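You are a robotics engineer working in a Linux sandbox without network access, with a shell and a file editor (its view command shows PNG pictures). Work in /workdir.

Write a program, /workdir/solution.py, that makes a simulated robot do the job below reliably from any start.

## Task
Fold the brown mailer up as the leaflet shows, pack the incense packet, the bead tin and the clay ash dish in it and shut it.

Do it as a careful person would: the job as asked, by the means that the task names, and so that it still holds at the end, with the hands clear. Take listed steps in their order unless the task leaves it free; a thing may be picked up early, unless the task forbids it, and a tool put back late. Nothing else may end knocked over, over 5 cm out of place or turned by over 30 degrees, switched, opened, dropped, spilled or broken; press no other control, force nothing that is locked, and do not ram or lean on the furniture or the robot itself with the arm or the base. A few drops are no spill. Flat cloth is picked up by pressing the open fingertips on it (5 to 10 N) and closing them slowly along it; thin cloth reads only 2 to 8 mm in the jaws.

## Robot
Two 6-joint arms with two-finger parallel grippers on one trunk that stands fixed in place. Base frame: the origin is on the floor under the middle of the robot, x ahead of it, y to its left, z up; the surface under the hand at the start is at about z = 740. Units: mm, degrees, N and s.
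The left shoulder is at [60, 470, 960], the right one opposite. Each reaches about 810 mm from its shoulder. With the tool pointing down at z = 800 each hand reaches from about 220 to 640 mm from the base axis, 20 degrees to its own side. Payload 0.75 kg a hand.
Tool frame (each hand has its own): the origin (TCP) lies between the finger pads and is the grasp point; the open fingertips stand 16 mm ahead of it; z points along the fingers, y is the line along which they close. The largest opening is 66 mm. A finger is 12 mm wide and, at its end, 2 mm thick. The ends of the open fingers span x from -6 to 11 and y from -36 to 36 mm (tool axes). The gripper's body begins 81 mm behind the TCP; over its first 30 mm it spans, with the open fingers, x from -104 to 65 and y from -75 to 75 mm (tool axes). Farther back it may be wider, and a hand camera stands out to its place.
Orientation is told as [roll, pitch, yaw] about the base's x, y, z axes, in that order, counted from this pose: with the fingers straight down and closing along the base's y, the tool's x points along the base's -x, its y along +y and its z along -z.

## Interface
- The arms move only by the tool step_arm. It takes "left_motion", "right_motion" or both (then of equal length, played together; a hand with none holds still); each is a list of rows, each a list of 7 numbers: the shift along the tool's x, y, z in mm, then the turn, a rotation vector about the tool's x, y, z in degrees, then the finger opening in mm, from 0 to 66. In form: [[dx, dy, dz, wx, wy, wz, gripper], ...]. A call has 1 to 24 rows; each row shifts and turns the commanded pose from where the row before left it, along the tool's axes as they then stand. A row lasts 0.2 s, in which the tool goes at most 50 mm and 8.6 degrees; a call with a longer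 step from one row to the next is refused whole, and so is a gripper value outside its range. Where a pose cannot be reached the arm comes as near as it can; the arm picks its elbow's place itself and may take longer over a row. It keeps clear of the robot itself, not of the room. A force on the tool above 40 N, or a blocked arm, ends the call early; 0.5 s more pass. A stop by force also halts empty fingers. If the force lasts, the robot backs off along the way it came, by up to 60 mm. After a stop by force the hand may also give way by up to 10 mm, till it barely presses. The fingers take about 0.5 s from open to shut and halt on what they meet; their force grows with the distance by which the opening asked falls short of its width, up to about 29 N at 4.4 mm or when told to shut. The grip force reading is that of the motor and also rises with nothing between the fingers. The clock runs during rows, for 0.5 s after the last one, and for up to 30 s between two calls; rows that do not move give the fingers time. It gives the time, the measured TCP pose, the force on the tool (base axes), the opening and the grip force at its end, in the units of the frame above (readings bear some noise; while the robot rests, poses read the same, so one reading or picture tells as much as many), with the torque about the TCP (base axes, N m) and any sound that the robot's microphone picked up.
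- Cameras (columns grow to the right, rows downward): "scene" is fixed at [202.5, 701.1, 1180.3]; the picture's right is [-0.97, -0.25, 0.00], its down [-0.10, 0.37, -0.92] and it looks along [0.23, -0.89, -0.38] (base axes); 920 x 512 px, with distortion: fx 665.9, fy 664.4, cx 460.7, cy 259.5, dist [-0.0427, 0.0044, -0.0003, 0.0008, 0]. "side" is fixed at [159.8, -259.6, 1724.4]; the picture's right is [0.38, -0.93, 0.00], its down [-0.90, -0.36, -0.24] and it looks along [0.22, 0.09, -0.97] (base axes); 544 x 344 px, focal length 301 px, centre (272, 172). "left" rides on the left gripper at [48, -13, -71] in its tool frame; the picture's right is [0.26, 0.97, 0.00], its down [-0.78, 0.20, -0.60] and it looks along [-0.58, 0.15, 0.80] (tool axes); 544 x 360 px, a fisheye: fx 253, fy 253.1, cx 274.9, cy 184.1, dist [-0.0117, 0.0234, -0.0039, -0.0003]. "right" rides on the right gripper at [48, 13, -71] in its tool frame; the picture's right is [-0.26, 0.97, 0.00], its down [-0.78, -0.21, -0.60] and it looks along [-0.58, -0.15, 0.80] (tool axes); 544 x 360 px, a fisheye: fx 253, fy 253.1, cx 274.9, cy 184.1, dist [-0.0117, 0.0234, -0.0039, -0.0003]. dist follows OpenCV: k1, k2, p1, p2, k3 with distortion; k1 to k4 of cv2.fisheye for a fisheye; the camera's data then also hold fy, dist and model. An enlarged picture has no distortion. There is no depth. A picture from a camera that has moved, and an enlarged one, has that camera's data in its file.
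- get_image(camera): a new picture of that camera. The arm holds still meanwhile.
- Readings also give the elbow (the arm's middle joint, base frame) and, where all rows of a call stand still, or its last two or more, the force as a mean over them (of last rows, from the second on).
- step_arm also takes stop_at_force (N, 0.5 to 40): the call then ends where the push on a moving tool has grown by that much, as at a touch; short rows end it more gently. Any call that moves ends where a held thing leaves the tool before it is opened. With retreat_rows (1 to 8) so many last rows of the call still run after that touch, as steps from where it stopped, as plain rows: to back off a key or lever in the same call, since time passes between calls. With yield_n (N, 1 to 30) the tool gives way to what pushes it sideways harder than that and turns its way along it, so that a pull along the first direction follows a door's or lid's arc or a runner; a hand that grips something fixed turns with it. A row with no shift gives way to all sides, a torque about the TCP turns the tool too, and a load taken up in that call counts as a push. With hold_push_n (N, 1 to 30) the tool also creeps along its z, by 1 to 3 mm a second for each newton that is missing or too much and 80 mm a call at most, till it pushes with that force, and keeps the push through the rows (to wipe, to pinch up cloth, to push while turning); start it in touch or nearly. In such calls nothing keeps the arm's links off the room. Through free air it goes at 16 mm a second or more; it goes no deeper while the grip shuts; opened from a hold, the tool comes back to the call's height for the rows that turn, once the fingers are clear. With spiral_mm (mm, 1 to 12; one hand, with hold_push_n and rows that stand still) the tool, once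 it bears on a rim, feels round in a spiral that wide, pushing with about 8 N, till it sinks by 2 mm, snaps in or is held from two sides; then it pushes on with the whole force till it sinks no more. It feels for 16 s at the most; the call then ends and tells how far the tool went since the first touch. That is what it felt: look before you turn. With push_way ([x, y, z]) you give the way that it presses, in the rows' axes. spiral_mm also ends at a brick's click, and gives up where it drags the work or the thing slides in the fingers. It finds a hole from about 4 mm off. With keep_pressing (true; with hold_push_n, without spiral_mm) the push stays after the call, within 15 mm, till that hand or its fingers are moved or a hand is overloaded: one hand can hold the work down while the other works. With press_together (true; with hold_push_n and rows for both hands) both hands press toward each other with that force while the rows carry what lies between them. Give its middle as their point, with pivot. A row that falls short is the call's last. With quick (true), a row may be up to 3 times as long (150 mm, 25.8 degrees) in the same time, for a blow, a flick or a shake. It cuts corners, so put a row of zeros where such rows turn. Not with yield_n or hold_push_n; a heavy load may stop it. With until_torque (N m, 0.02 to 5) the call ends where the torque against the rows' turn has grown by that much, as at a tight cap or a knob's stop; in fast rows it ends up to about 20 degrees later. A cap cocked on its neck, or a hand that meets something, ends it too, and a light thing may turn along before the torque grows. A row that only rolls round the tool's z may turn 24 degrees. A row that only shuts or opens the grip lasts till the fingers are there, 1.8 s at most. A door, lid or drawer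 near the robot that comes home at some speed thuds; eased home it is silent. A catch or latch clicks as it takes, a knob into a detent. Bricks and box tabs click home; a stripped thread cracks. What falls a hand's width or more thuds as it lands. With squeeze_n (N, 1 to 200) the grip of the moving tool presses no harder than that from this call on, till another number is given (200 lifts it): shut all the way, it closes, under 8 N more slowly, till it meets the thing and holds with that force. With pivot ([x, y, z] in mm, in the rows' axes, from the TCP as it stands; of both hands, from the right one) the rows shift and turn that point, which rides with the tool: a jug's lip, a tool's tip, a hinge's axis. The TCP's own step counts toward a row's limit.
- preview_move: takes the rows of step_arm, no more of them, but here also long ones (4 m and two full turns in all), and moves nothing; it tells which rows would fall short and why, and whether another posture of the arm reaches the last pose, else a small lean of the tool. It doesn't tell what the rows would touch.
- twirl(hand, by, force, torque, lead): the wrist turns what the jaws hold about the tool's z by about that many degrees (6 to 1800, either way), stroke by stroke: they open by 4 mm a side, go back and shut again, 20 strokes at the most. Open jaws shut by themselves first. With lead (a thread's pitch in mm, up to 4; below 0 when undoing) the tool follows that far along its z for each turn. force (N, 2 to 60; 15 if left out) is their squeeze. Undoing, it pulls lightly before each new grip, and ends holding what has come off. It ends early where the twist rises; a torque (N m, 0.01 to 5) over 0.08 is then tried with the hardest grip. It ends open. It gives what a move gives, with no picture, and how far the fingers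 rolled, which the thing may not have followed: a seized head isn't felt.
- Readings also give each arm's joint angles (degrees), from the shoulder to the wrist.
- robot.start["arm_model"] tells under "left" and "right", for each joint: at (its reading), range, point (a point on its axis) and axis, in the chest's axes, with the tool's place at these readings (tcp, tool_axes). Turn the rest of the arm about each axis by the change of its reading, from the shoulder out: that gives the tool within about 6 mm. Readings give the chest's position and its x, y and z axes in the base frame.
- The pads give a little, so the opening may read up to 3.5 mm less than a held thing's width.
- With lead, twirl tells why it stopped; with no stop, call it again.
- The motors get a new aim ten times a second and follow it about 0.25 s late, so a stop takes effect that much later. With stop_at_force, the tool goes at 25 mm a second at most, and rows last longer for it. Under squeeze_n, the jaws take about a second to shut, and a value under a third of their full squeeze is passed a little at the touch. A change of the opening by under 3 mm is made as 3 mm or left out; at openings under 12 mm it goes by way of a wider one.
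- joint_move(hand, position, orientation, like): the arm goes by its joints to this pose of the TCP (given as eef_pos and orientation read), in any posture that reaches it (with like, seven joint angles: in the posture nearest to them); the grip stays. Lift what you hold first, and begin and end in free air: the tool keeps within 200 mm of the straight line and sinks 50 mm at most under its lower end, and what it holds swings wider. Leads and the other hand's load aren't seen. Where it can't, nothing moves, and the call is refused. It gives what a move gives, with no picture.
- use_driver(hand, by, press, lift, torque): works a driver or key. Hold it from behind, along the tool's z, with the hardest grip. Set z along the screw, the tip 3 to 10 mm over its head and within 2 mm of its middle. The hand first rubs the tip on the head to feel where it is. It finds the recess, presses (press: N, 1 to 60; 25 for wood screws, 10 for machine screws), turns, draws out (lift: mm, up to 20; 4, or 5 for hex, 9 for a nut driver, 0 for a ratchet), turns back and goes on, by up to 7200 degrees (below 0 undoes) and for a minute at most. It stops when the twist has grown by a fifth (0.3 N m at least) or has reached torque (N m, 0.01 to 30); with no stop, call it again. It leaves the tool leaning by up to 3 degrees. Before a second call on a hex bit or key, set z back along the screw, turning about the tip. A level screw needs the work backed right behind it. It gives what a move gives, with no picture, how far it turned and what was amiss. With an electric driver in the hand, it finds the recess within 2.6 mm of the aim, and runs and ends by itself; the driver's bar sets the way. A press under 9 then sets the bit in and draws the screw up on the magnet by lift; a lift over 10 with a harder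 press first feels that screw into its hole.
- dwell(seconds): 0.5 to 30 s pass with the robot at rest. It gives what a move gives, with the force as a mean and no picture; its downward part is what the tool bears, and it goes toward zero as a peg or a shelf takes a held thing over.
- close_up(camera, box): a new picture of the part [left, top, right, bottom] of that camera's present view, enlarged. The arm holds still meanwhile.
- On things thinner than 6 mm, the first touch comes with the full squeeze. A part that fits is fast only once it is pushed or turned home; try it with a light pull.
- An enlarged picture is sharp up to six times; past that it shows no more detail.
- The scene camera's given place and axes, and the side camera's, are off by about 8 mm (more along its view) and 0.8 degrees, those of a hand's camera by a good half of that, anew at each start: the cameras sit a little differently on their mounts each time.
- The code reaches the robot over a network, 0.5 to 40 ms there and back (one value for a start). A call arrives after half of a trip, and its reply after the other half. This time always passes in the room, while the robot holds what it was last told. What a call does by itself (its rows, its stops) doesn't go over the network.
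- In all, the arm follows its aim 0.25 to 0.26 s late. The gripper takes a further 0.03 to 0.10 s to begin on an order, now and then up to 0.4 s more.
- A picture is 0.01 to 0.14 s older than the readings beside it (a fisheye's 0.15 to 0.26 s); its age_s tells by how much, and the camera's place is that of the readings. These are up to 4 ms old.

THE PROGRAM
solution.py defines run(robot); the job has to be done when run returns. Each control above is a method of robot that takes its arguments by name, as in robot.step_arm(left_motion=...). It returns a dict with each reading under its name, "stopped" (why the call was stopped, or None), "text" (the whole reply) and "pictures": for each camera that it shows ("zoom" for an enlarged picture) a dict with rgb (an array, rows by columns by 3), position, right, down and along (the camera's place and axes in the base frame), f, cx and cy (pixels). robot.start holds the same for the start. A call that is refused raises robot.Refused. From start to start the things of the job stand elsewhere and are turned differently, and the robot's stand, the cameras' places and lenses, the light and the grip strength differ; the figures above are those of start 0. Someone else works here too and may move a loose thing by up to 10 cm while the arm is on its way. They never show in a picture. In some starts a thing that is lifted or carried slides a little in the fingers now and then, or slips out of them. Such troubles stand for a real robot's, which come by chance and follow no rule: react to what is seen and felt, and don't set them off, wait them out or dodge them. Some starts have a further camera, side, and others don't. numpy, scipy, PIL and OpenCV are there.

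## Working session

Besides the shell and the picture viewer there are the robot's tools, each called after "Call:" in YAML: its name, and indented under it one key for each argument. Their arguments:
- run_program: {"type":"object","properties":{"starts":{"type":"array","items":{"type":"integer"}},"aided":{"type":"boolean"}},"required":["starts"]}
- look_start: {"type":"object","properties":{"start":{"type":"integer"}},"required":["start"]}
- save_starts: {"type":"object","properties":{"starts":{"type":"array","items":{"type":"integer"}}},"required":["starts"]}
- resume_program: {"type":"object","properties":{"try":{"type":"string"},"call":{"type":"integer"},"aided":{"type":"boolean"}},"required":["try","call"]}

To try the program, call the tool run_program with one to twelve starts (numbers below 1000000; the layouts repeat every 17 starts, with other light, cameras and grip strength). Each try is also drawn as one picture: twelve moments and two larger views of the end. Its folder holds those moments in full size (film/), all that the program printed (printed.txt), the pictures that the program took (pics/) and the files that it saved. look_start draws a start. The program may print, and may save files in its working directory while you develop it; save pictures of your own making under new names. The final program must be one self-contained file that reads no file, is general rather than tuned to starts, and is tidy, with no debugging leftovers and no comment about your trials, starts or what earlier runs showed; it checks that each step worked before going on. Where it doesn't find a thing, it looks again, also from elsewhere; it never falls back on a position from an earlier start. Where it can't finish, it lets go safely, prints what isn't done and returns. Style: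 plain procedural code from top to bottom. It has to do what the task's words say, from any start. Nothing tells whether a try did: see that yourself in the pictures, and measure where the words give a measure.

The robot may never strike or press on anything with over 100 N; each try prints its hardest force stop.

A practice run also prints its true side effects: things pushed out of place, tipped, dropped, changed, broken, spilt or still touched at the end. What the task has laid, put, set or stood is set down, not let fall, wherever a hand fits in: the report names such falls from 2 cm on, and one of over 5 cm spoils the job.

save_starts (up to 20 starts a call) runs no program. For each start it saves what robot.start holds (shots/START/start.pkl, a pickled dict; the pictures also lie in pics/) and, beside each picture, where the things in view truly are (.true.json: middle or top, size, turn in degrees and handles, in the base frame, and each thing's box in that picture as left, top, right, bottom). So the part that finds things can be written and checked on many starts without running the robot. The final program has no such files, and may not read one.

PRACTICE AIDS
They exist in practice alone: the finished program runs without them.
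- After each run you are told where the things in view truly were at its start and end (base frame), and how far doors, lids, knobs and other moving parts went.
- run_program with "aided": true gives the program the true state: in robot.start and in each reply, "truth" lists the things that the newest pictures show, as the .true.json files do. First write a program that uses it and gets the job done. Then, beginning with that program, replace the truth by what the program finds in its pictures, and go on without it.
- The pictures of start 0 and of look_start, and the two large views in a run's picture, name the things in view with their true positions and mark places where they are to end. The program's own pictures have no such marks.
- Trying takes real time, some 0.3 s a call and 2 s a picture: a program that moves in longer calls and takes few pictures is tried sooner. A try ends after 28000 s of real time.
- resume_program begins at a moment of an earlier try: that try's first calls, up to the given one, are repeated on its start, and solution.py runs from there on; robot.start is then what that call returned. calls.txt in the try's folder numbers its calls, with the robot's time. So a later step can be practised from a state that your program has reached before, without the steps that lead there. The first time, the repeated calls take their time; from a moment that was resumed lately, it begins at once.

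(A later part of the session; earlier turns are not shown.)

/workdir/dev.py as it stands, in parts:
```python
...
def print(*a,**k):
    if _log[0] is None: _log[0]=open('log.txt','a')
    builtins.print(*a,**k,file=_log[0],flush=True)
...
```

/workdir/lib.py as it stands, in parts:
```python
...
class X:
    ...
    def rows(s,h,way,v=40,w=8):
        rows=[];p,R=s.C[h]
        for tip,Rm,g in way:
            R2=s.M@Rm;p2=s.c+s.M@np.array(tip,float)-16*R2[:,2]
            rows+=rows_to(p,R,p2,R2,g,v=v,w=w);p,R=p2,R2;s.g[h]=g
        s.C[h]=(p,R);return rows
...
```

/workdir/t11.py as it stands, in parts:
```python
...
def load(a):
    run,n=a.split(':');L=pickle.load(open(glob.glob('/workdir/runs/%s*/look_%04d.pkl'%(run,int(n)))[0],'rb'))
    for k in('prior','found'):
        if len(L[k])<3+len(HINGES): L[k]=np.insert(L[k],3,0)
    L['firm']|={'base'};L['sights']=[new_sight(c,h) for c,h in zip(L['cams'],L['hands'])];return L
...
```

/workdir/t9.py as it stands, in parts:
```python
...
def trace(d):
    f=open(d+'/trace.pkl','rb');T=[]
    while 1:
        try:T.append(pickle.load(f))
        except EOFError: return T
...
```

```bash
cd /workdir; cat tr.py; python3 tr.py 079_start0 378 392 r; python3 tr.py 079_start3 378 392 r; python3 tr.py 079_start7 430 444 r; python3 tr.py 079_start7 478 494 l; ls runs/079_start7 runs/079_start7/pics | head -60
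```

```text
import pickle,sys,glob,numpy as np
np.set_printoptions(precision=1,suppress=True,linewidth=220)
d=glob.glob('/workdir/runs/%s*'%sys.argv[1])[0];a,b=map(int,sys.argv[2:4]);hs=sys.argv[4] if len(sys.argv)>4 else 'lr'
f=open(d+'/trace.pkl','rb')
while 1:
    try: n,st,h=pickle.load(f)
    except EOFError: break
    if a<=n<=b: print(n,'/'.join([s for s in st if s not in('stages','run','persist','<lambda>')][-3:]),*['| %s %s d%s F%s T%s g%.1f %.0f'%(k[0],v[0],v[1]-v[0],np.round(v[2]),v[3],v[4],v[5]) for k,v in h.items() if k[0] in hs])
378 handle/put_in | r [381.4 -83.4  94.7] d[ 0.9 -0.5 -0.6] F[-0. -1. -3.] T[0.  0.1 0. ] g42.8 16
380 handle/put_in/travel | r [-12.  -19.  104.6] d[2.8 4.1 7.6] F[ 5. -2. -1.] T[-0.  -0.1 -0. ] g42.8 16
381 handle/put_in/arrive | r [-11.5  -4.6  15.3] d[-0.7  3.4 -0.7] F[ 4. -2.  1.] T[-0. -0. -0.] g42.8 16
382 handle/put_in/arrive | r [-13.4  -0.1  14.2] d[-3.   0.4  1.5] F[-1.  1.  1.] T[-0.  -0.  -0.1] g42.8 16
383 handle/put_in/arrive | r [-15.6   1.2  15.4] d[ 1.7  0.  -0.5] F[ 4. -2.  0.] T[ 0.  0. -0.] g42.8 16
384 handle/put_in/arrive | r [-15.4   1.5  14.9] d[ 0.8 -0.3  0.6] F[ 5. -2.  1.] T[-0.  -0.  -0.1] g42.8 16
385 handle/put_in/set_down | r [-12.    0.6   7.6] d[-2.  -0.3  2. ] F[ 1. -2.  7.] T[0.1 0.2 0.1] g42.8 16
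386 handle/put_in/set_down | r [-12.    0.6   7.6] d[-0.9 -0.3 -0.5] F[-1. -0.  2.] T[0.  0.1 0. ] g51.1 1
387 handle/put_in/move | r [-48.8   0.6  19.3] d[ 2.7  1.7 -1.4] F[-5.  2. -1.] T[-0.  -0.1 -0.1] g46.0 6
388 handle/put_in/insist | r [-48.8   0.6  19.3] d[ 1.6  0.9 -1.2] F[-3.  2. -2.] T[-0.  -0.1  0. ] g46.0 6
389 handle/put_in/move | r [-43.9   0.6  19.3] d[-0.3 -0.4 -1.3] F[-5.  1. -1.] T[-0. -0. -0.] g46.0 7
390 put_in/leave/move | r [ -4.7 -20.8 103.2] d[ 1.3  1.7 -1.5] F[-4.  2. -2.] T[ 0.1  0.  -0. ] g46.0 6
392 park | r [328. -69. 240.] d[ 2.6 -0.3 -2.1] F[-2.  1.  0.] T[0. 0. 0.] g66.0 0
378 handle/put_in | r [330.7 152.8  94.7] d[ 2.7  0.6 -2.2] F[-0.  1. -2.] T[-0.  0.  0.] g42.7 17
379 handle/put_in/travel | r [-12.  -19.  104.6] d[0.4 3.6 1.2] F[ 4. -1. -1.] T[0. 0. 0.] g42.7 16
380 handle/put_in/arrive | r [-11.5  -4.5  15.3] d[0.1 4.1 2.7] F[ 4. -3.  0.] T[ 0.  0. -0.] g42.7 16
381 handle/put_in/arrive | r [-13.3   0.2  15.6] d[-3.5  0.8  1. ] F[-2.  1. -0.] T[ 0. -0. -0.] g42.7 16
382 handle/put_in/arrive | r [-16.4   1.5  16.3] d[ 0.8 -1.4 -0.5] F[-0. -0. -1.] T[-0. -0. -0.] g42.7 16
383 handle/put_in/arrive | r [-15.9   0.4  15.8] d[ 0.3  0.5 -0.4] F[-0.  0. -0.] T[-0.  -0.1 -0. ] g42.7 16
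384 handle/put_in/set_down | r [-12.    0.6   7.6] d[ 0.4 -0.5  1.8] F[-2.  2. 10.] T[0.  0.1 0. ] g42.7 17
385 handle/put_in/set_down | r [-12.    0.6   7.6] d[ 2.9 -1.4 -1.8] F[-2.  1.  4.] T[-0.1  0.1  0.1] g50.6 0
386 handle/put_in/move | r [-48.8   0.6  19.3] d[ 3.7  1.  -2.7] F[-4.  2. -0.] T[-0. -0. -0.] g46.4 2
387 handle/put_in/insist | r [-48.8   0.6  19.3] d[ 1.8 -0.2 -2. ] F[-5.  2. -1.] T[-0. -0.  0.] g46.4 2
388 handle/put_in/insist | r [-48.8   0.6  19.3] d[ 2.4 -1.  -2.4] F[ 0. -0.  0.] T[ 0.  0. -0.] g46.4 2
389 handle/put_in/move | r [-43.9   0.6  19.3] d[ 0.1 -1.2 -1.6] F[-4.  2. -2.] T[ 0.  -0.1  0. ] g46.4 1
390 put_in/leave/move | r [ -4.7 -20.8 103.2] d[ 1.5  0.6 -2.6] F[-3.  2. -2.] T[0.  0.1 0. ] g46.4 2
392 park | r [331.6 -64.7 240. ] d[ 4.7 -0.1 -2.6] F[-0. -0. -0.] T[-0. -0.  0.] g65.6 0
430 handle/put_in | r [451.3 -32.4  94.7] d[ 1.1 -1.3  1.1] F[ 0. -1. -2.] T[ 0. -0. -0.] g42.7 17
431 handle/put_in/travel | r [-12.  -19.  104.6] d[4.9 7.6 5.6] F[ 5. -2. -0.] T[ 0. -0.  0.] g42.7 17
432 handle/put_in/arrive | r [-11.5  -4.6  15.3] d[0.2 4.3 2.2] F[ 4. -2.  0.] T[-0. -0. -0.] g42.7 17
433 handle/put_in/arrive | r [-12.1  -0.3  14.2] d[-1.9 -0.7  1.2] F[ 4. -4.  1.] T[ 0. -0. -0.] g42.7 17
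434 handle/put_in/arrive | r [-13.8   0.3  14.6] d[-0.7 -0.1 -0.2] F[ 5. -3.  0.] T[0. 0. 0.] g42.7 17
435 handle/put_in/arrive | r [-15.4   0.7  14.4] d[ 0.8 -0.2 -0.1] F[ 6. -3.  0.] T[ 0. -0. -0.] g42.7 17
436 handle/put_in/set_down | r [-12.    0.6   7.6] d[ 0.9 -0.6 -0.4] F[-1. -0.  7.] T[ 0.   0.1 -0. ] g42.7 17
437 handle/put_in/set_down | r [-12.    0.6   7.6] d[ 2.1 -1.2 -3.5] F[-0. -1.  1.] T[-0.   0.1  0. ] g50.9 1
438 handle/put_in/move | r [-48.8   0.6  19.3] d[ 4.2  0.5 -1.9] F[-3.  2. -2.] T[-0.  0. -0.] g45.6 0
439 handle/put_in/insist | r [-48.8   0.6  19.3] d[ 3.7 -1.6 -1.8] F[-1.  0. -1.] T[ 0. -0.  0.] g45.6 0
440 handle/put_in/insist | r [-48.8   0.6  19.3] d[1.3 0.4 0.7] F[ 2. -1.  0.] T[-0. -0.  0.] g45.6 0
441 handle/put_in/move | r [-43.9   0.6  19.3] d[-3.2 -0.1  1. ] F[-4.  3. -2.] T[ 0. -0. -0.] g45.6 0
442 put_in/leave/move | r [ -4.7 -20.8 103.2] d[0.7 1.  0.3] F[-3.  1. -1.] T[-0.  0.  0.] g45.6 0
444 park | r [328.1 -70.7 240. ] d[ 4.  -2.8 -0.7] F[-2.  2.  0.] T[0. 0. 0.] g65.8 0
478 handle/pick | l [-227.6  160.2    5.3] d[-0.6 -0.2 -0.4] F[ 4.  5. -0.] T[-0. -0. -0.] g48.2 17
479 handle | l [-227.6  160.2   45.3] d[-1.9 -2.9 -4.4] F[ 0. -0. -2.] T[0. 0. 0.] g48.2 17
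480 handle/put_in | l [-227.6  160.2   95.3] d[-1.  -2.4 -4.3] F[ 0. -0. -1.] T[ 0.1 -0.   0. ] g48.2 17
481 handle/put_in/travel | l [ 12.  -18.1 105.2] d[-2.5  0.7 -2.9] F[-3. -1.  0.] T[-0.  0.  0.] g48.2 17
482 handle/put_in/arrive | l [11.9 16.7 14.7] d[5.3 0.8 9.7] F[-4. -3.  8.] T[-0.   0.2  0.1] g48.2 17
483 handle/put_in/arrive | l [13.3 21.5 16. ] d[ 7.2 -3.1  8.1] F[-3. -6. 14.] T[0.  0.4 0.1] g48.2 17
484 handle/put_in/arrive | l [13.9 24.1 15.2] d[ 5.8 -1.7  1.8] F[ 3. -2. 15.] T[-0.1  0.5  0.1] g48.2 17
485 handle/put_in/arrive | l [17.1 25.4 15.9] d[ 2.4 -2.7  1.1] F[ 0. -5. 14.] T[-0.   0.4  0.1] g48.2 16
486 handle/put_in/set_down | l [12.  25.2  8.2] d[ 6.9 -1.7  8.2] F[ 4. -4. 23.] T[-0.9  0.8  0.4] g48.0 16
487 handle/put_in/set_down | l [12.  25.2  8.2] d[ 6.4 -1.2  7.5] F[ 2. -4. 18.] T[-0.3  0.6  0.3] g56.4 0
488 handle/put_in/move | l [45.8 25.2 19.9] d[-7.9 15.3 13.7] F[-4. -1. 14.] T[-0.6  0.7 -0.2] g46.3 0
489 handle/put_in/insist | l [45.8 25.2 19.9] d[-7.4 16.  13.9] F[-9. -2. 21.] T[-0.9  1.  -0.2] g46.3 0
490 handle/put_in/insist | l [45.8 25.2 19.9] d[-3.8 14.5 13.5] F[-10.   1.  24.] T[-0.8  1.1 -0.3] g45.8 0
491 handle/put_in/move | l [40.9 25.2 19.9] d[ 2.5 14.1 13.3] F[-4.  4. 23.] T[-0.7  1.1 -0.3] g45.6 0
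492 put_in/leave/move | l [  5.1 -18.   96.6] d[ -3.6  -2.4 -14.6] F[ 3.  1. -2.] T[-0. -0. -0.] g46.6 1
494 park | l [-266.4  -69.1  240. ] d[-3.4 -3.2 -4.7] F[0. 2. 0.] T[ 0.  0. -0.] g65.5 0
runs/079_start7:
calls.txt
film
film.png
log.txt
look_0202.pkl
look_0216.pkl
look_0230.pkl
look_0247.pkl
look_0272.pkl
look_0282.pkl
look_0307.pkl
look_0316.pkl
look_0338.pkl
look_0350.pkl
look_0364.pkl
look_0382.pkl
look_0396.pkl
look_0419.pkl
look_0448.pkl
look_0469.pkl
look_0498.pkl
mark_fail.pkl
mark_fold_ears.pkl
mark_get_bearings.pkl
mark_lay_out.pkl
mark_raise_walls.pkl
mark_roll_sides.pkl
pics
printed.txt
solution.py
trace.pkl

runs/079_start7/pics:
000_left.json
000_left.png
000_right.json
000_right.png
000_scene.json
000_scene.png
000_side.json
000_side.png
004_left.json
004_left.png
006_left.json
006_left.png
009_left.json
009_left.png
011_left.json
011_left.png
014_left.json
014_left.png
016_left.json
016_left.png
019_left.json
019_left.png
021_left.json
021_left.png
025_right.json
025_right.png
```

```bash
cd /workdir; for s in 2 8; do echo ==== $s; sed -n '1,/mark raise_walls/p' runs/079_start$s/log.txt | cut -c1-200; done; for s in 0 1 2 3 4 6 7 8 9 10; do echo == $s; python3 tr.py 079_start$s 90 260 l | grep 'loosen_front_wall/pry/move'|cut -d' ' -f1,4- | awk 'NR%4==2||NR%4==3'; done
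```

```text
==== 2
== mark get_bearings call 35 t 56.5 cpu 11
    [('bead tin', array([434., 371.]), 0.92), ('clay ash dish', array([ 537., -131.]), 0.7), ('incense packet', array([ 423., -227.]), 0.63)]
   [75] dragged [370.1  36.5 -89.6] err [-0.9 -3.5 -0.6]
   [79] seen incense packet [ 424. -227.] 0.79 err [-2. -4.] -0
   [90] set -1.72 42.60
   [95] seen clay ash dish [ 538. -133.] 0.91 err [-2. -4.] 11
   [107] set -1.78 46.50
== mark lay_out call 109 t 165.0 cpu 20
   [112] level -0.78
   [113] level 0.04
[153 t245] loosen_front_wall l2 0.87 [369.9  35.4 -89.6] err [-1.1 -4.6  0.4] tilt 0 front=-4
!! [153] Not yet done: pry up the front wall
   [177] level -0.41
   [178] level -0.32
[182 t304] loosen_back_wall l2 0.76 [370.4  33.1 -89.7] err [ 0.4 -5.9  0.3] tilt 0 front=41/42 back=28/26
[197 t341] stand_front_wall l2 0.78 [369.1  34.1 -90.2] err [-1.9 -4.9 -0.2] tilt 0 front=88/88 rfe=-4/-14
[210 t369] half_raise_back_wall l2 0.83 [368.3  34.9 -89.7] err [-1.7 -4.1  0.3] tilt 0 back=52/53
[227 t410] stand_back_wall l2 0.91 [368.6  34.8 -89.5] err [-1.4 -4.2 -0.5] tilt 0 back=87/88 rbe=-2/-15
== mark raise_walls call 227 t 409.5 cpu 25
==== 8
== mark get_bearings call 35 t 58.2 cpu 11
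    [('incense packet', array([ 406., -298.]), 0.74), ('bead tin', array([550., 172.]), 0.87), ('clay ash dish', array([ 544., -299.]), 0.75)]
   [42] seen bead tin [552. 173.] 0.88 err [5. 2.] -36
   [53] set 3.39 48.40
   [90] dragged [371.2  31.7 -92.4] err [ 4.2  0.7 -0.4]
   [93] seen incense packet [ 407. -297.] 0.86 err [2. 2.] -0
   [105] set -0.62 42.80
== mark lay_out call 107 t 166.4 cpu 20
   [110] level 0.21
[151 t247] loosen_front_wall l2 0.89 [371.8  30.8 -92.7] err [3.8 1.8 0.3] tilt 0 front=-3
!! [151] Not yet done: pry up the front wall
[166 t276] loosen_front_wall l2 0.86 [371.7  30.4 -92.8] err [3.7 1.4 0.2] tilt 0 front=-4
!! [166] Not yet done: pry up the front wall
   [191] level -0.49
   [192] level -0.23
[196 t337] loosen_back_wall l2 0.71 [370.1  30.6 -93.3] err [ 3.1  0.6 -0.3] tilt 0 front=25/23 back=37/36
[210 t375] stand_front_wall l2 0.77 [370.2  33.  -93.5] err [ 2.2  3.  -0.5] tilt 0 front=90/88 lfe=2/-14 rfe=0/-14
[223 t403] half_raise_back_wall l2 0.80 [371.4  32.2 -93.8] err [ 3.4  2.2 -0.8] tilt 0 back=53/52 lfe=2/-14 rfe=-1/-14
[240 t444] stand_back_wall l2 0.90 [371.5  31.3 -93.2] err [ 4.5  1.3 -0.2] tilt 0 back=87/87 lfe=4/-14 rfe=-1/-14
== mark raise_walls call 240 t 443.6 cpu 27
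== 0
127 l [-40.  -87.7   1.8] d[-1.9  0.6 -1.1] F[-1. -1. 23.] T[ 0.3 -0.1  0.1] g57.5 8
128 l [-40.  -77.   24.9] d[-1.3  2.6  2.2] F[-7. -5. 28.] T[ 0.5 -0.2 -0.1] g57.3 8
== 1
147 l [-40.  -87.7   1.8] d[-0.9  1.2 -0.3] F[-3. -3. 24.] T[ 0.8 -0.1  0. ] g58.5 8
148 l [-40.  -77.3  25.3] d[-0.3  3.2  1.6] F[-6. -6. 28.] T[ 0.5 -0.1  0.1] g58.3 8
== 2
146 l [-40.  -87.7   1.8] d[-1.3 -1.5  0.3] F[-1. -2. 27.] T[-0.1 -0.2  0. ] g62.9 10
147 l [-40.  -78.7  27. ] d[-1.3  7.1 -6.9] F[ 2.  2. 19.] T[ 0.2 -0.3 -0.2] g42.9 0
161 l [-40.  -87.7   1.8] d[-0.4  1.3  0.4] F[-2. -1. 24.] T[ 0.6 -0.1 -0.1] g58.5 10
162 l [-40.  -77.3  25.3] d[-0.3  4.   2.7] F[-5. -4. 28.] T[ 0.4 -0.4 -0.3] g58.0 9
== 3
131 l [-40.  -87.7   1.8] d[0.2 0.8 1.2] F[-4. -4. 26.] T[ 0.9 -0.1  0.2] g57.6 10
132 l [-40. -77.  25.] d[0.4 3.4 3.3] F[-7. -6. 30.] T[0.5 0.  0.1] g57.4 9
== 4
126 l [-40.  -87.7   1.8] d[-0.5  0.6 -0.6] F[-2. -1. 25.] T[ 0.9 -0.1  0. ] g58.0 8
127 l [-40.  -77.1  25.1] d[ 0.   5.4 -6.8] F[ 1. -0. 19.] T[ 0.2 -0.2 -0.1] g40.9 0
141 l [-40.  -87.7   1.8] d[-0.9  1.6 -1.2] F[-2. -1. 22.] T[ 0.8 -0.1 -0. ] g58.6 8
142 l [-40.  -77.3  25.3] d[-0.4  3.3  1.3] F[-8. -5. 28.] T[ 0.5 -0.2 -0.3] g58.6 8
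== 6
167 l [-40.  -87.7   1.8] d[0.1 0.9 0.4] F[-3. -4. 25.] T[ 0.8 -0.2  0. ] g58.9 10
168 l [-40.  -77.4  25.5] d[0.1 2.7 1.6] F[-6. -5. 27.] T[ 0.5 -0.3 -0.1] g58.9 8
== 7
180 l [-40.  -87.7   1.8] d[ 0.4 -0.4 -0.1] F[-2. -3. 26.] T[ 0.8 -0.   0. ] g56.6 9
181 l [-40.  -76.7  24.6] d[0.7 1.7 3.9] F[-7. -6. 31.] T[ 0.5 -0.1  0. ] g56.4 8
== 8
144 l [-40.  -87.7   1.8] d[-0.9  0.2  0.8] F[-3. -4. 27.] T[ 0.8 -0.   0. ] g57.4 9
145 l [-40.  -76.9  24.9] d[-0.8  4.8 -4.4] F[-2. -1. 23.] T[ 0.1 -0.5  0. ] g42.1 0
159 l [-40.  -87.7   1.8] d[-1.   0.9  0.8] F[-4. -4. 25.] T[ 0.8 -0.1  0.2] g59.1 8
160 l [-40.  -77.5  25.5] d[-0.8  6.3 -3.9] F[-1.  0. 23.] T[ 0.2 -0.1  0. ] g43.8 0
174 l [-40.  -87.7   1.8] d[0.6 0.9 1.1] F[-2. -2. 23.] T[ 0.8 -0.1  0.1] g59.5 9
175 l [-40.  -77.6  25.7] d[0.8 3.6 2.3] F[-5. -5. 29.] T[ 0.5 -0.  -0. ] g59.2 8
== 9
131 l [-40.  -87.7   1.8] d[-0.2  0.7  0. ] F[-3. -3. 23.] T[ 0.8 -0.1  0.2] g57.7 8
132 l [-40. -77.  25.] d[0.2 3.  2.5] F[-6. -5. 28.] T[ 0.5 -0.2  0. ] g57.4 11
== 10
171 l [-40.  -87.7   1.8] d[-0.1  1.2  0.2] F[-2. -1. 22.] T[ 0.9 -0.2  0.2] g55.0 10
172 l [-40.  -76.2  24. ] d[ 0.2  3.6 -4.9] F[ 1. -0. 20.] T[ 0.2 -0.3 -0.3] g41.0 0
186 l [-40.  -87.7   1.8] d[-1.2  1.1  0. ] F[-2. -3. 24.] T[ 0.8 -0.2 -0. ] g57.4 10
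187 l [-40.  -76.9  24.9] d[-0.4  2.8  3. ] F[-8. -5. 30.] T[ 0.6 -0.1 -0. ] g57.1 10
```

```bash
cd /workdir; cat > t13.py <<'E'
import pickle,glob,numpy as np
np.set_printoptions(precision=2,suppress=True,linewidth=220)
for d in sorted(glob.glob('runs/07[39]_start*')):
    f=open(d+'/trace.pkl','rb');rows=[]
    while 1:
        try: rows.append(pickle.load(f))
        except EOFError: break
    for what in ('loosen_inner_wall','loosen_front_wall'):
        r=[x for x in rows if what in x[1] and x[1][-2:]==['pry','move']]
        for k in range(0,len(r),4):
            a,b,c=r[k:k+3]
            h='left' if a[2]['left'][4]>50 and a[2]['left'][0][2]<5 else 'right'
            ax=0 if 'front' in what else 1
            print(d[5:],what[7:12],h[0],'press T %.2f F %.0f dz %.1f | shut T %.2f w %.1f gf %.0f | up w %.1f'%(a[2][h][3][ax],a[2][h][2][2],(a[2][h][1]-a[2][h][0])[2],b[2][h][3][ax],b[2][h][4],b[2][h][5],c[2][h][4]),'FAIL' if c[2][h][4]<48 else '')
E
python3 t13.py | sort -k2,3 -s
```

```text
073_start0 front l press T 0.84 F 26 dz -1.1 | shut T 0.69 w 56.1 gf 9 | up w 55.9 
073_start3 front l press T 0.60 F 28 dz 1.3 | shut T 1.01 w 57.6 gf 9 | up w 57.4 
073_start5 front l press T 0.77 F 23 dz -0.0 | shut T 0.70 w 57.2 gf 11 | up w 56.9 
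073_start7 front l press T 0.80 F 25 dz -0.2 | shut T 0.86 w 56.2 gf 9 | up w 41.3 FAIL
073_start7 front l press T 0.80 F 24 dz -0.2 | shut T 0.81 w 57.8 gf 8 | up w 57.6 
079_start0 front l press T -0.01 F 27 dz -1.0 | shut T 0.31 w 57.5 gf 8 | up w 57.3 
079_start1 front l press T 0.91 F 29 dz -0.3 | shut T 0.77 w 58.5 gf 8 | up w 58.3 
079_start10 front l press T 0.80 F 26 dz 0.3 | shut T 0.93 w 55.0 gf 10 | up w 41.0 FAIL
079_start10 front l press T 0.84 F 26 dz 0.3 | shut T 0.81 w 57.4 gf 10 | up w 57.1 
079_start2 front l press T -0.04 F 25 dz 0.4 | shut T -0.13 w 62.9 gf 10 | up w 42.9 FAIL
079_start2 front l press T -0.12 F 29 dz 0.6 | shut T 0.58 w 58.5 gf 10 | up w 58.0 
079_start3 front l press T 0.79 F 27 dz 1.4 | shut T 0.94 w 57.6 gf 10 | up w 57.4 
079_start4 front l press T 0.82 F 24 dz -0.9 | shut T 0.89 w 58.0 gf 8 | up w 40.9 FAIL
079_start4 front l press T 0.60 F 27 dz -1.0 | shut T 0.84 w 58.6 gf 8 | up w 58.6 
079_start6 front l press T 0.30 F 29 dz 0.4 | shut T 0.79 w 58.9 gf 10 | up w 58.9 
079_start7 front l press T 0.83 F 26 dz -0.2 | shut T 0.81 w 56.6 gf 9 | up w 56.4 
079_start8 front l press T 0.79 F 25 dz 1.1 | shut T 0.79 w 57.4 gf 9 | up w 42.1 FAIL
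079_start8 front l press T 0.83 F 27 dz 0.8 | shut T 0.84 w 59.1 gf 8 | up w 43.8 FAIL
079_start8 front l press T -0.06 F 24 dz 0.9 | shut T 0.79 w 59.5 gf 9 | up w 59.2 
079_start9 front l press T 0.66 F 25 dz 0.2 | shut T 0.76 w 57.7 gf 8 | up w 57.4 
073_start0 inner l press T -0.18 F 22 dz -0.4 | shut T -0.10 w 61.4 gf 8 | up w 58.4 
073_start3 inner l press T -0.68 F 20 dz -0.0 | shut T -0.62 w 62.3 gf 9 | up w 58.3 
073_start5 inner l press T -0.14 F 24 dz -0.5 | shut T -0.15 w 60.8 gf 8 | up w 58.2 
073_start7 inner l press T -0.44 F 25 dz -0.2 | shut T -0.65 w 59.5 gf 9 | up w 58.3 
079_start0 inner l press T -0.74 F 23 dz -0.5 | shut T -0.64 w 59.8 gf 8 | up w 58.7 
079_start1 inner l press T -0.29 F 20 dz -0.5 | shut T -0.66 w 62.0 gf 9 | up w 60.3 
079_start10 inner l press T -0.72 F 23 dz 0.1 | shut T -0.73 w 60.0 gf 11 | up w 58.3 
079_start2 inner l press T -0.30 F 20 dz 0.3 | shut T -0.75 w 61.4 gf 9 | up w 58.2 
079_start3 inner l press T -0.65 F 23 dz 0.3 | shut T -0.67 w 59.4 gf 10 | up w 58.3 
079_start4 inner l press T -0.33 F 23 dz -0.2 | shut T -0.37 w 61.7 gf 8 | up w 59.2 
079_start6 inner l press T -0.80 F 23 dz -0.9 | shut T -0.69 w 60.1 gf 8 | up w 58.5 
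079_start7 inner l press T 0.57 F 29 dz 0.2 | shut T -0.38 w 58.8 gf 8 | up w 58.3 
079_start8 inner l press T -0.61 F 25 dz 0.5 | shut T -0.72 w 57.1 gf 10 | up w 57.0 
079_start9 inner l press T -0.79 F 23 dz 0.3 | shut T -0.69 w 57.7 gf 8 | up w 57.4 
073_start0 inner r press T 0.87 F 30 dz 0.4 | shut T 0.57 w 58.0 gf 8 | up w 58.0 
073_start3 inner r press T 0.70 F 24 dz 0.4 | shut T 0.70 w 59.4 gf 9 | up w 58.3 
073_start5 inner r press T -0.24 F 22 dz -0.6 | shut T 0.68 w 61.1 gf 10 | up w 58.0 
073_start7 inner r press T 0.77 F 23 dz -0.7 | shut T 0.69 w 57.6 gf 9 | up w 57.6 
079_start0 inner r press T 0.87 F 31 dz 0.7 | shut T 0.75 w 58.0 gf 8 | up w 58.0 
079_start1 inner r press T 0.17 F 23 dz 0.2 | shut T 0.35 w 59.6 gf 10 | up w 58.5 
079_start10 inner r press T 0.73 F 24 dz 0.1 | shut T 0.79 w 60.2 gf 10 | up w 58.6 
079_start2 inner r press T 0.56 F 23 dz 0.2 | shut T 0.57 w 59.5 gf 9 | up w 58.5 
079_start3 inner r press T 0.84 F 25 dz 0.4 | shut T 0.76 w 60.7 gf 10 | up w 58.7 
079_start4 inner r press T 0.66 F 22 dz 0.3 | shut T 0.69 w 58.3 gf 9 | up w 58.0 
079_start6 inner r press T 0.14 F 22 dz -0.6 | shut T 0.25 w 63.6 gf 7 | up w 58.5 
079_start7 inner r press T 0.77 F 25 dz -0.7 | shut T 0.74 w 58.3 gf 9 | up w 58.1 
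079_start8 inner r press T 0.83 F 26 dz 0.6 | shut T 0.78 w 59.7 gf 9 | up w 58.3 
079_start9 inner r press T 0.75 F 22 dz 0.1 | shut T 0.67 w 60.6 gf 8 | up w 58.6 
```

```bash
cd /workdir; python3 tr.py 079_start10 428 445 r; python3 tr.py 079_start4 386 404 r; sed -n 430,445p runs/079_start10/calls.txt | cut -c1-200; ls runs/079_start10/pics | sed -n '/^42/,/^46/p' | grep png
```

```text
428 handle/pick/travel | r [398.3  87.1  46.7] d[-2.3 -0.7 -1.1] F[-1.  0.  1.] T[-0. -0. -0.] g65.8 0
430 handle/pick/arrive | r [399.3  91.5  11.8] d[-1.8  0.5 -0.8] F[-1.  1.  0.] T[-0.  0. -0.] g57.8 0
431 handle/pick/arrive | r [397.3  88.3   7.7] d[-0.6  0.6  0.6] F[1. 1. 1.] T[-0. -0.  0.] g57.8 0
432 handle/pick/arrive | r [397.3  87.1   6.7] d[ 0.3 -0.1 -0.6] F[-0.  2. -0.] T[-0. -0.  0.] g57.8 0
433 handle/pick/arrive | r [397.4  86.9   6.1] d[ 0.3 -0.1 -0.2] F[0. 1. 1.] T[-0.1 -0.   0. ] g57.8 0
434 handle/pick | r [397.3  87.1   4.7] d[-1.1 -0.6  0.1] F[-1.  1.  3.] T[-0.2 -0.1 -0.1] g42.7 16
435 handle | r [397.3  87.1  44.7] d[-0.8 -1.6 -0.3] F[-0. -1. -1.] T[ 0.  0. -0.] g42.7 15
436 handle/put_in | r [397.3  87.1  94.7] d[-0.1 -1.4 -1.2] F[-0.  0. -3.] T[0. 0. 0.] g42.5 17
437 handle/put_in/travel | r [-12.  -19.  104.6] d[3.  3.  3.5] F[ 5. -2. -0.] T[-0.1 -0.  -0. ] g42.5 16
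438 handle/put_in/arrive | r [-11.5  -4.6  15.3] d[0.4 4.5 6.7] F[ 6. -4.  6.] T[-0.   0.1 -0. ] g42.7 17
439 handle/put_in/arrive | r [-11.8  -0.4  14.9] d[-2.   1.7  6.4] F[ 7. -4.  9.] T[-0.  -0.1 -0.1] g42.7 17
440 handle/put_in/arrive | r [-13.   -0.1  13.7] d[-2.1  2.3  6.5] F[ 8. -6. 14.] T[ 0.1 -0.2 -0.1] g42.7 17
441 handle/put_in/arrive | r [-16.5   2.1  17.9] d[0.3 0.6 1.4] F[ 7. -4. 14.] T[ 0.  -0.3 -0.1] g42.7 17
442 handle/put_in/set_down | r [-12.    0.6   7.6] d[-4.8  3.   9.6] F[ 0. -1. 20.] T[ 0.1 -0.1  0.1] g43.0 17
443 handle/put_in/set_down | r [-12.    0.6   7.6] d[-0.2 -0.3 -2.2] F[ 4. -1. 13.] T[ 0.  -0.1  0. ] g51.6 2
444 put_in/leave/move | r [-12.  -20.8 100.1] d[  1.6  -1.6 -12.9] F[-1.  1. -1.] T[ 0.  0. -0.] g50.9 0
386 handle/pick/arrive | r [293.2  96.1  12.2] d[-1.2 -1.7 -1.2] F[-1. -1.  1.] T[-0.  -0.1  0. ] g57.7 0
387 handle/pick/arrive | r [292.2  92.5   7.8] d[0.1 1.5 0.6] F[-0.  1.  1.] T[ 0. -0.  0.] g57.7 0
388 handle/pick/arrive | r [292.2  91.8   6.7] d[-0.4  0.9  0.6] F[-1. -0.  1.] T[-0. -0.  0.] g57.7 0
389 handle/pick/arrive | r [292.2  92.1   6.8] d[ 0.1 -1.3 -0.6] F[-0.  2.  1.] T[-0.  0. -0.] g57.7 0
390 handle/pick | r [292.2  91.8   4.7] d[-1.1  1.   0.6] F[ 1. -3. -0.] T[ 0. -0. -0.] g42.8 16
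391 handle | r [292.2  91.8  44.7] d[-0.3  1.3  0.1] F[-1.  1. -3.] T[ 0.1 -0.  -0. ] g42.8 16
392 handle/put_in | r [292.2  91.8  94.7] d[ 1.3 -0.8 -1.4] F[ 0. -1. -2.] T[ 0.  0. -0.] g42.8 16
393 handle/put_in/travel | r [-12.  -19.  104.6] d[1.2 0.9 0.9] F[ 5. -2. -0.] T[-0. -0.  0.] g42.8 16
394 handle/put_in/arrive | r [-11.4  -4.6  15.3] d[-0.   2.9  1.7] F[ 5. -3.  0.] T[-0. -0. -0.] g42.8 16
395 handle/put_in/arrive | r [-12.   -0.8  13.8] d[-1.6 -0.4  1. ] F[ 5. -2.  1.] T[ 0.  0. -0.] g42.8 16
396 handle/put_in/arrive | r [-13.6   0.2  14.3] d[-0.1 -1.1 -0. ] F[ 3. -3.  2.] T[ 0.1 -0.1 -0.1] g42.8 16
397 handle/put_in/arrive | r [-12.9  -0.1  13.5] d[-1.4 -0.3  0.9] F[ 2. -1.  3.] T[ 0.1 -0.1 -0. ] g42.8 16
398 handle/put_in/set_down | r [-12.    0.6   7.6] d[-2.7 -0.2  6.3] F[ 4. -2.  9.] T[ 0.1 -0.3 -0.1] g42.8 16
399 handle/put_in/set_down | r [-12.    0.6   7.6] d[ 1.5  1.3 -1.4] F[ 5. -3.  1.] T[ 0.   0.1 -0. ] g50.8 0
400 handle/put_in/move | r [-48.8   0.6  19.3] d[ 3.   2.1 -3. ] F[-5.  3. -0.] T[-0. -0. -0.] g46.5 2
401 handle/put_in/insist | r [-48.8   0.6  19.3] d[ 1.4  1.2 -2.6] F[-4.  2. -0.] T[-0.  -0.1 -0. ] g46.5 3
402 handle/put_in/insist | r [-48.8   0.6  19.3] d[ 1.3  1.4 -0.9] F[-3.  2. -2.] T[-0.  0. -0.] g46.5 2
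403 handle/put_in/move | r [-43.9   0.6  19.3] d[-0.3 -0.7 -0.9] F[-5.  2. -2.] T[-0.  0. -0.] g46.5 2
404 put_in/leave/move | r [ -4.7 -20.8 103.2] d[ 1.2 -0.3 -2.9] F[-4.  2. -1.] T[-0.  0. -0.] g46.5 2
430 840.0 s step_arm
431 840.7 s step_arm
432 841.4 s step_arm
433 842.1 s step_arm
434 844.5 s step_arm
435 845.6 s step_arm
436 846.7 s step_arm
437 850.3 s step_arm
438 852.5 s step_arm
439 853.2 s step_arm
440 853.9 s step_arm
441 854.6 s step_arm
442 856.0 s step_arm
443 857.1 s step_arm
444 858.6 s step_arm
445 864.2 s step_arm
420_left.png
422_left.png
440_right.png
442_right.png
454_right.png
456_right.png
476_right.png
478_right.png
482_right.png
502_left.png
504_left.png
508_left.png
527_left.png
530_left.png
534_right.png
553_left.png
555_left.png
576_left.png
578_left.png
589_left.png
591_left.png
606_left.png
608_left.png
619_right.png
622_right.png
637_right.png
639_right.png
643_right.png
645_right.png
653_left.png
655_left.png
668_left.png
670_left.png
712_left.png
714_left.png
```

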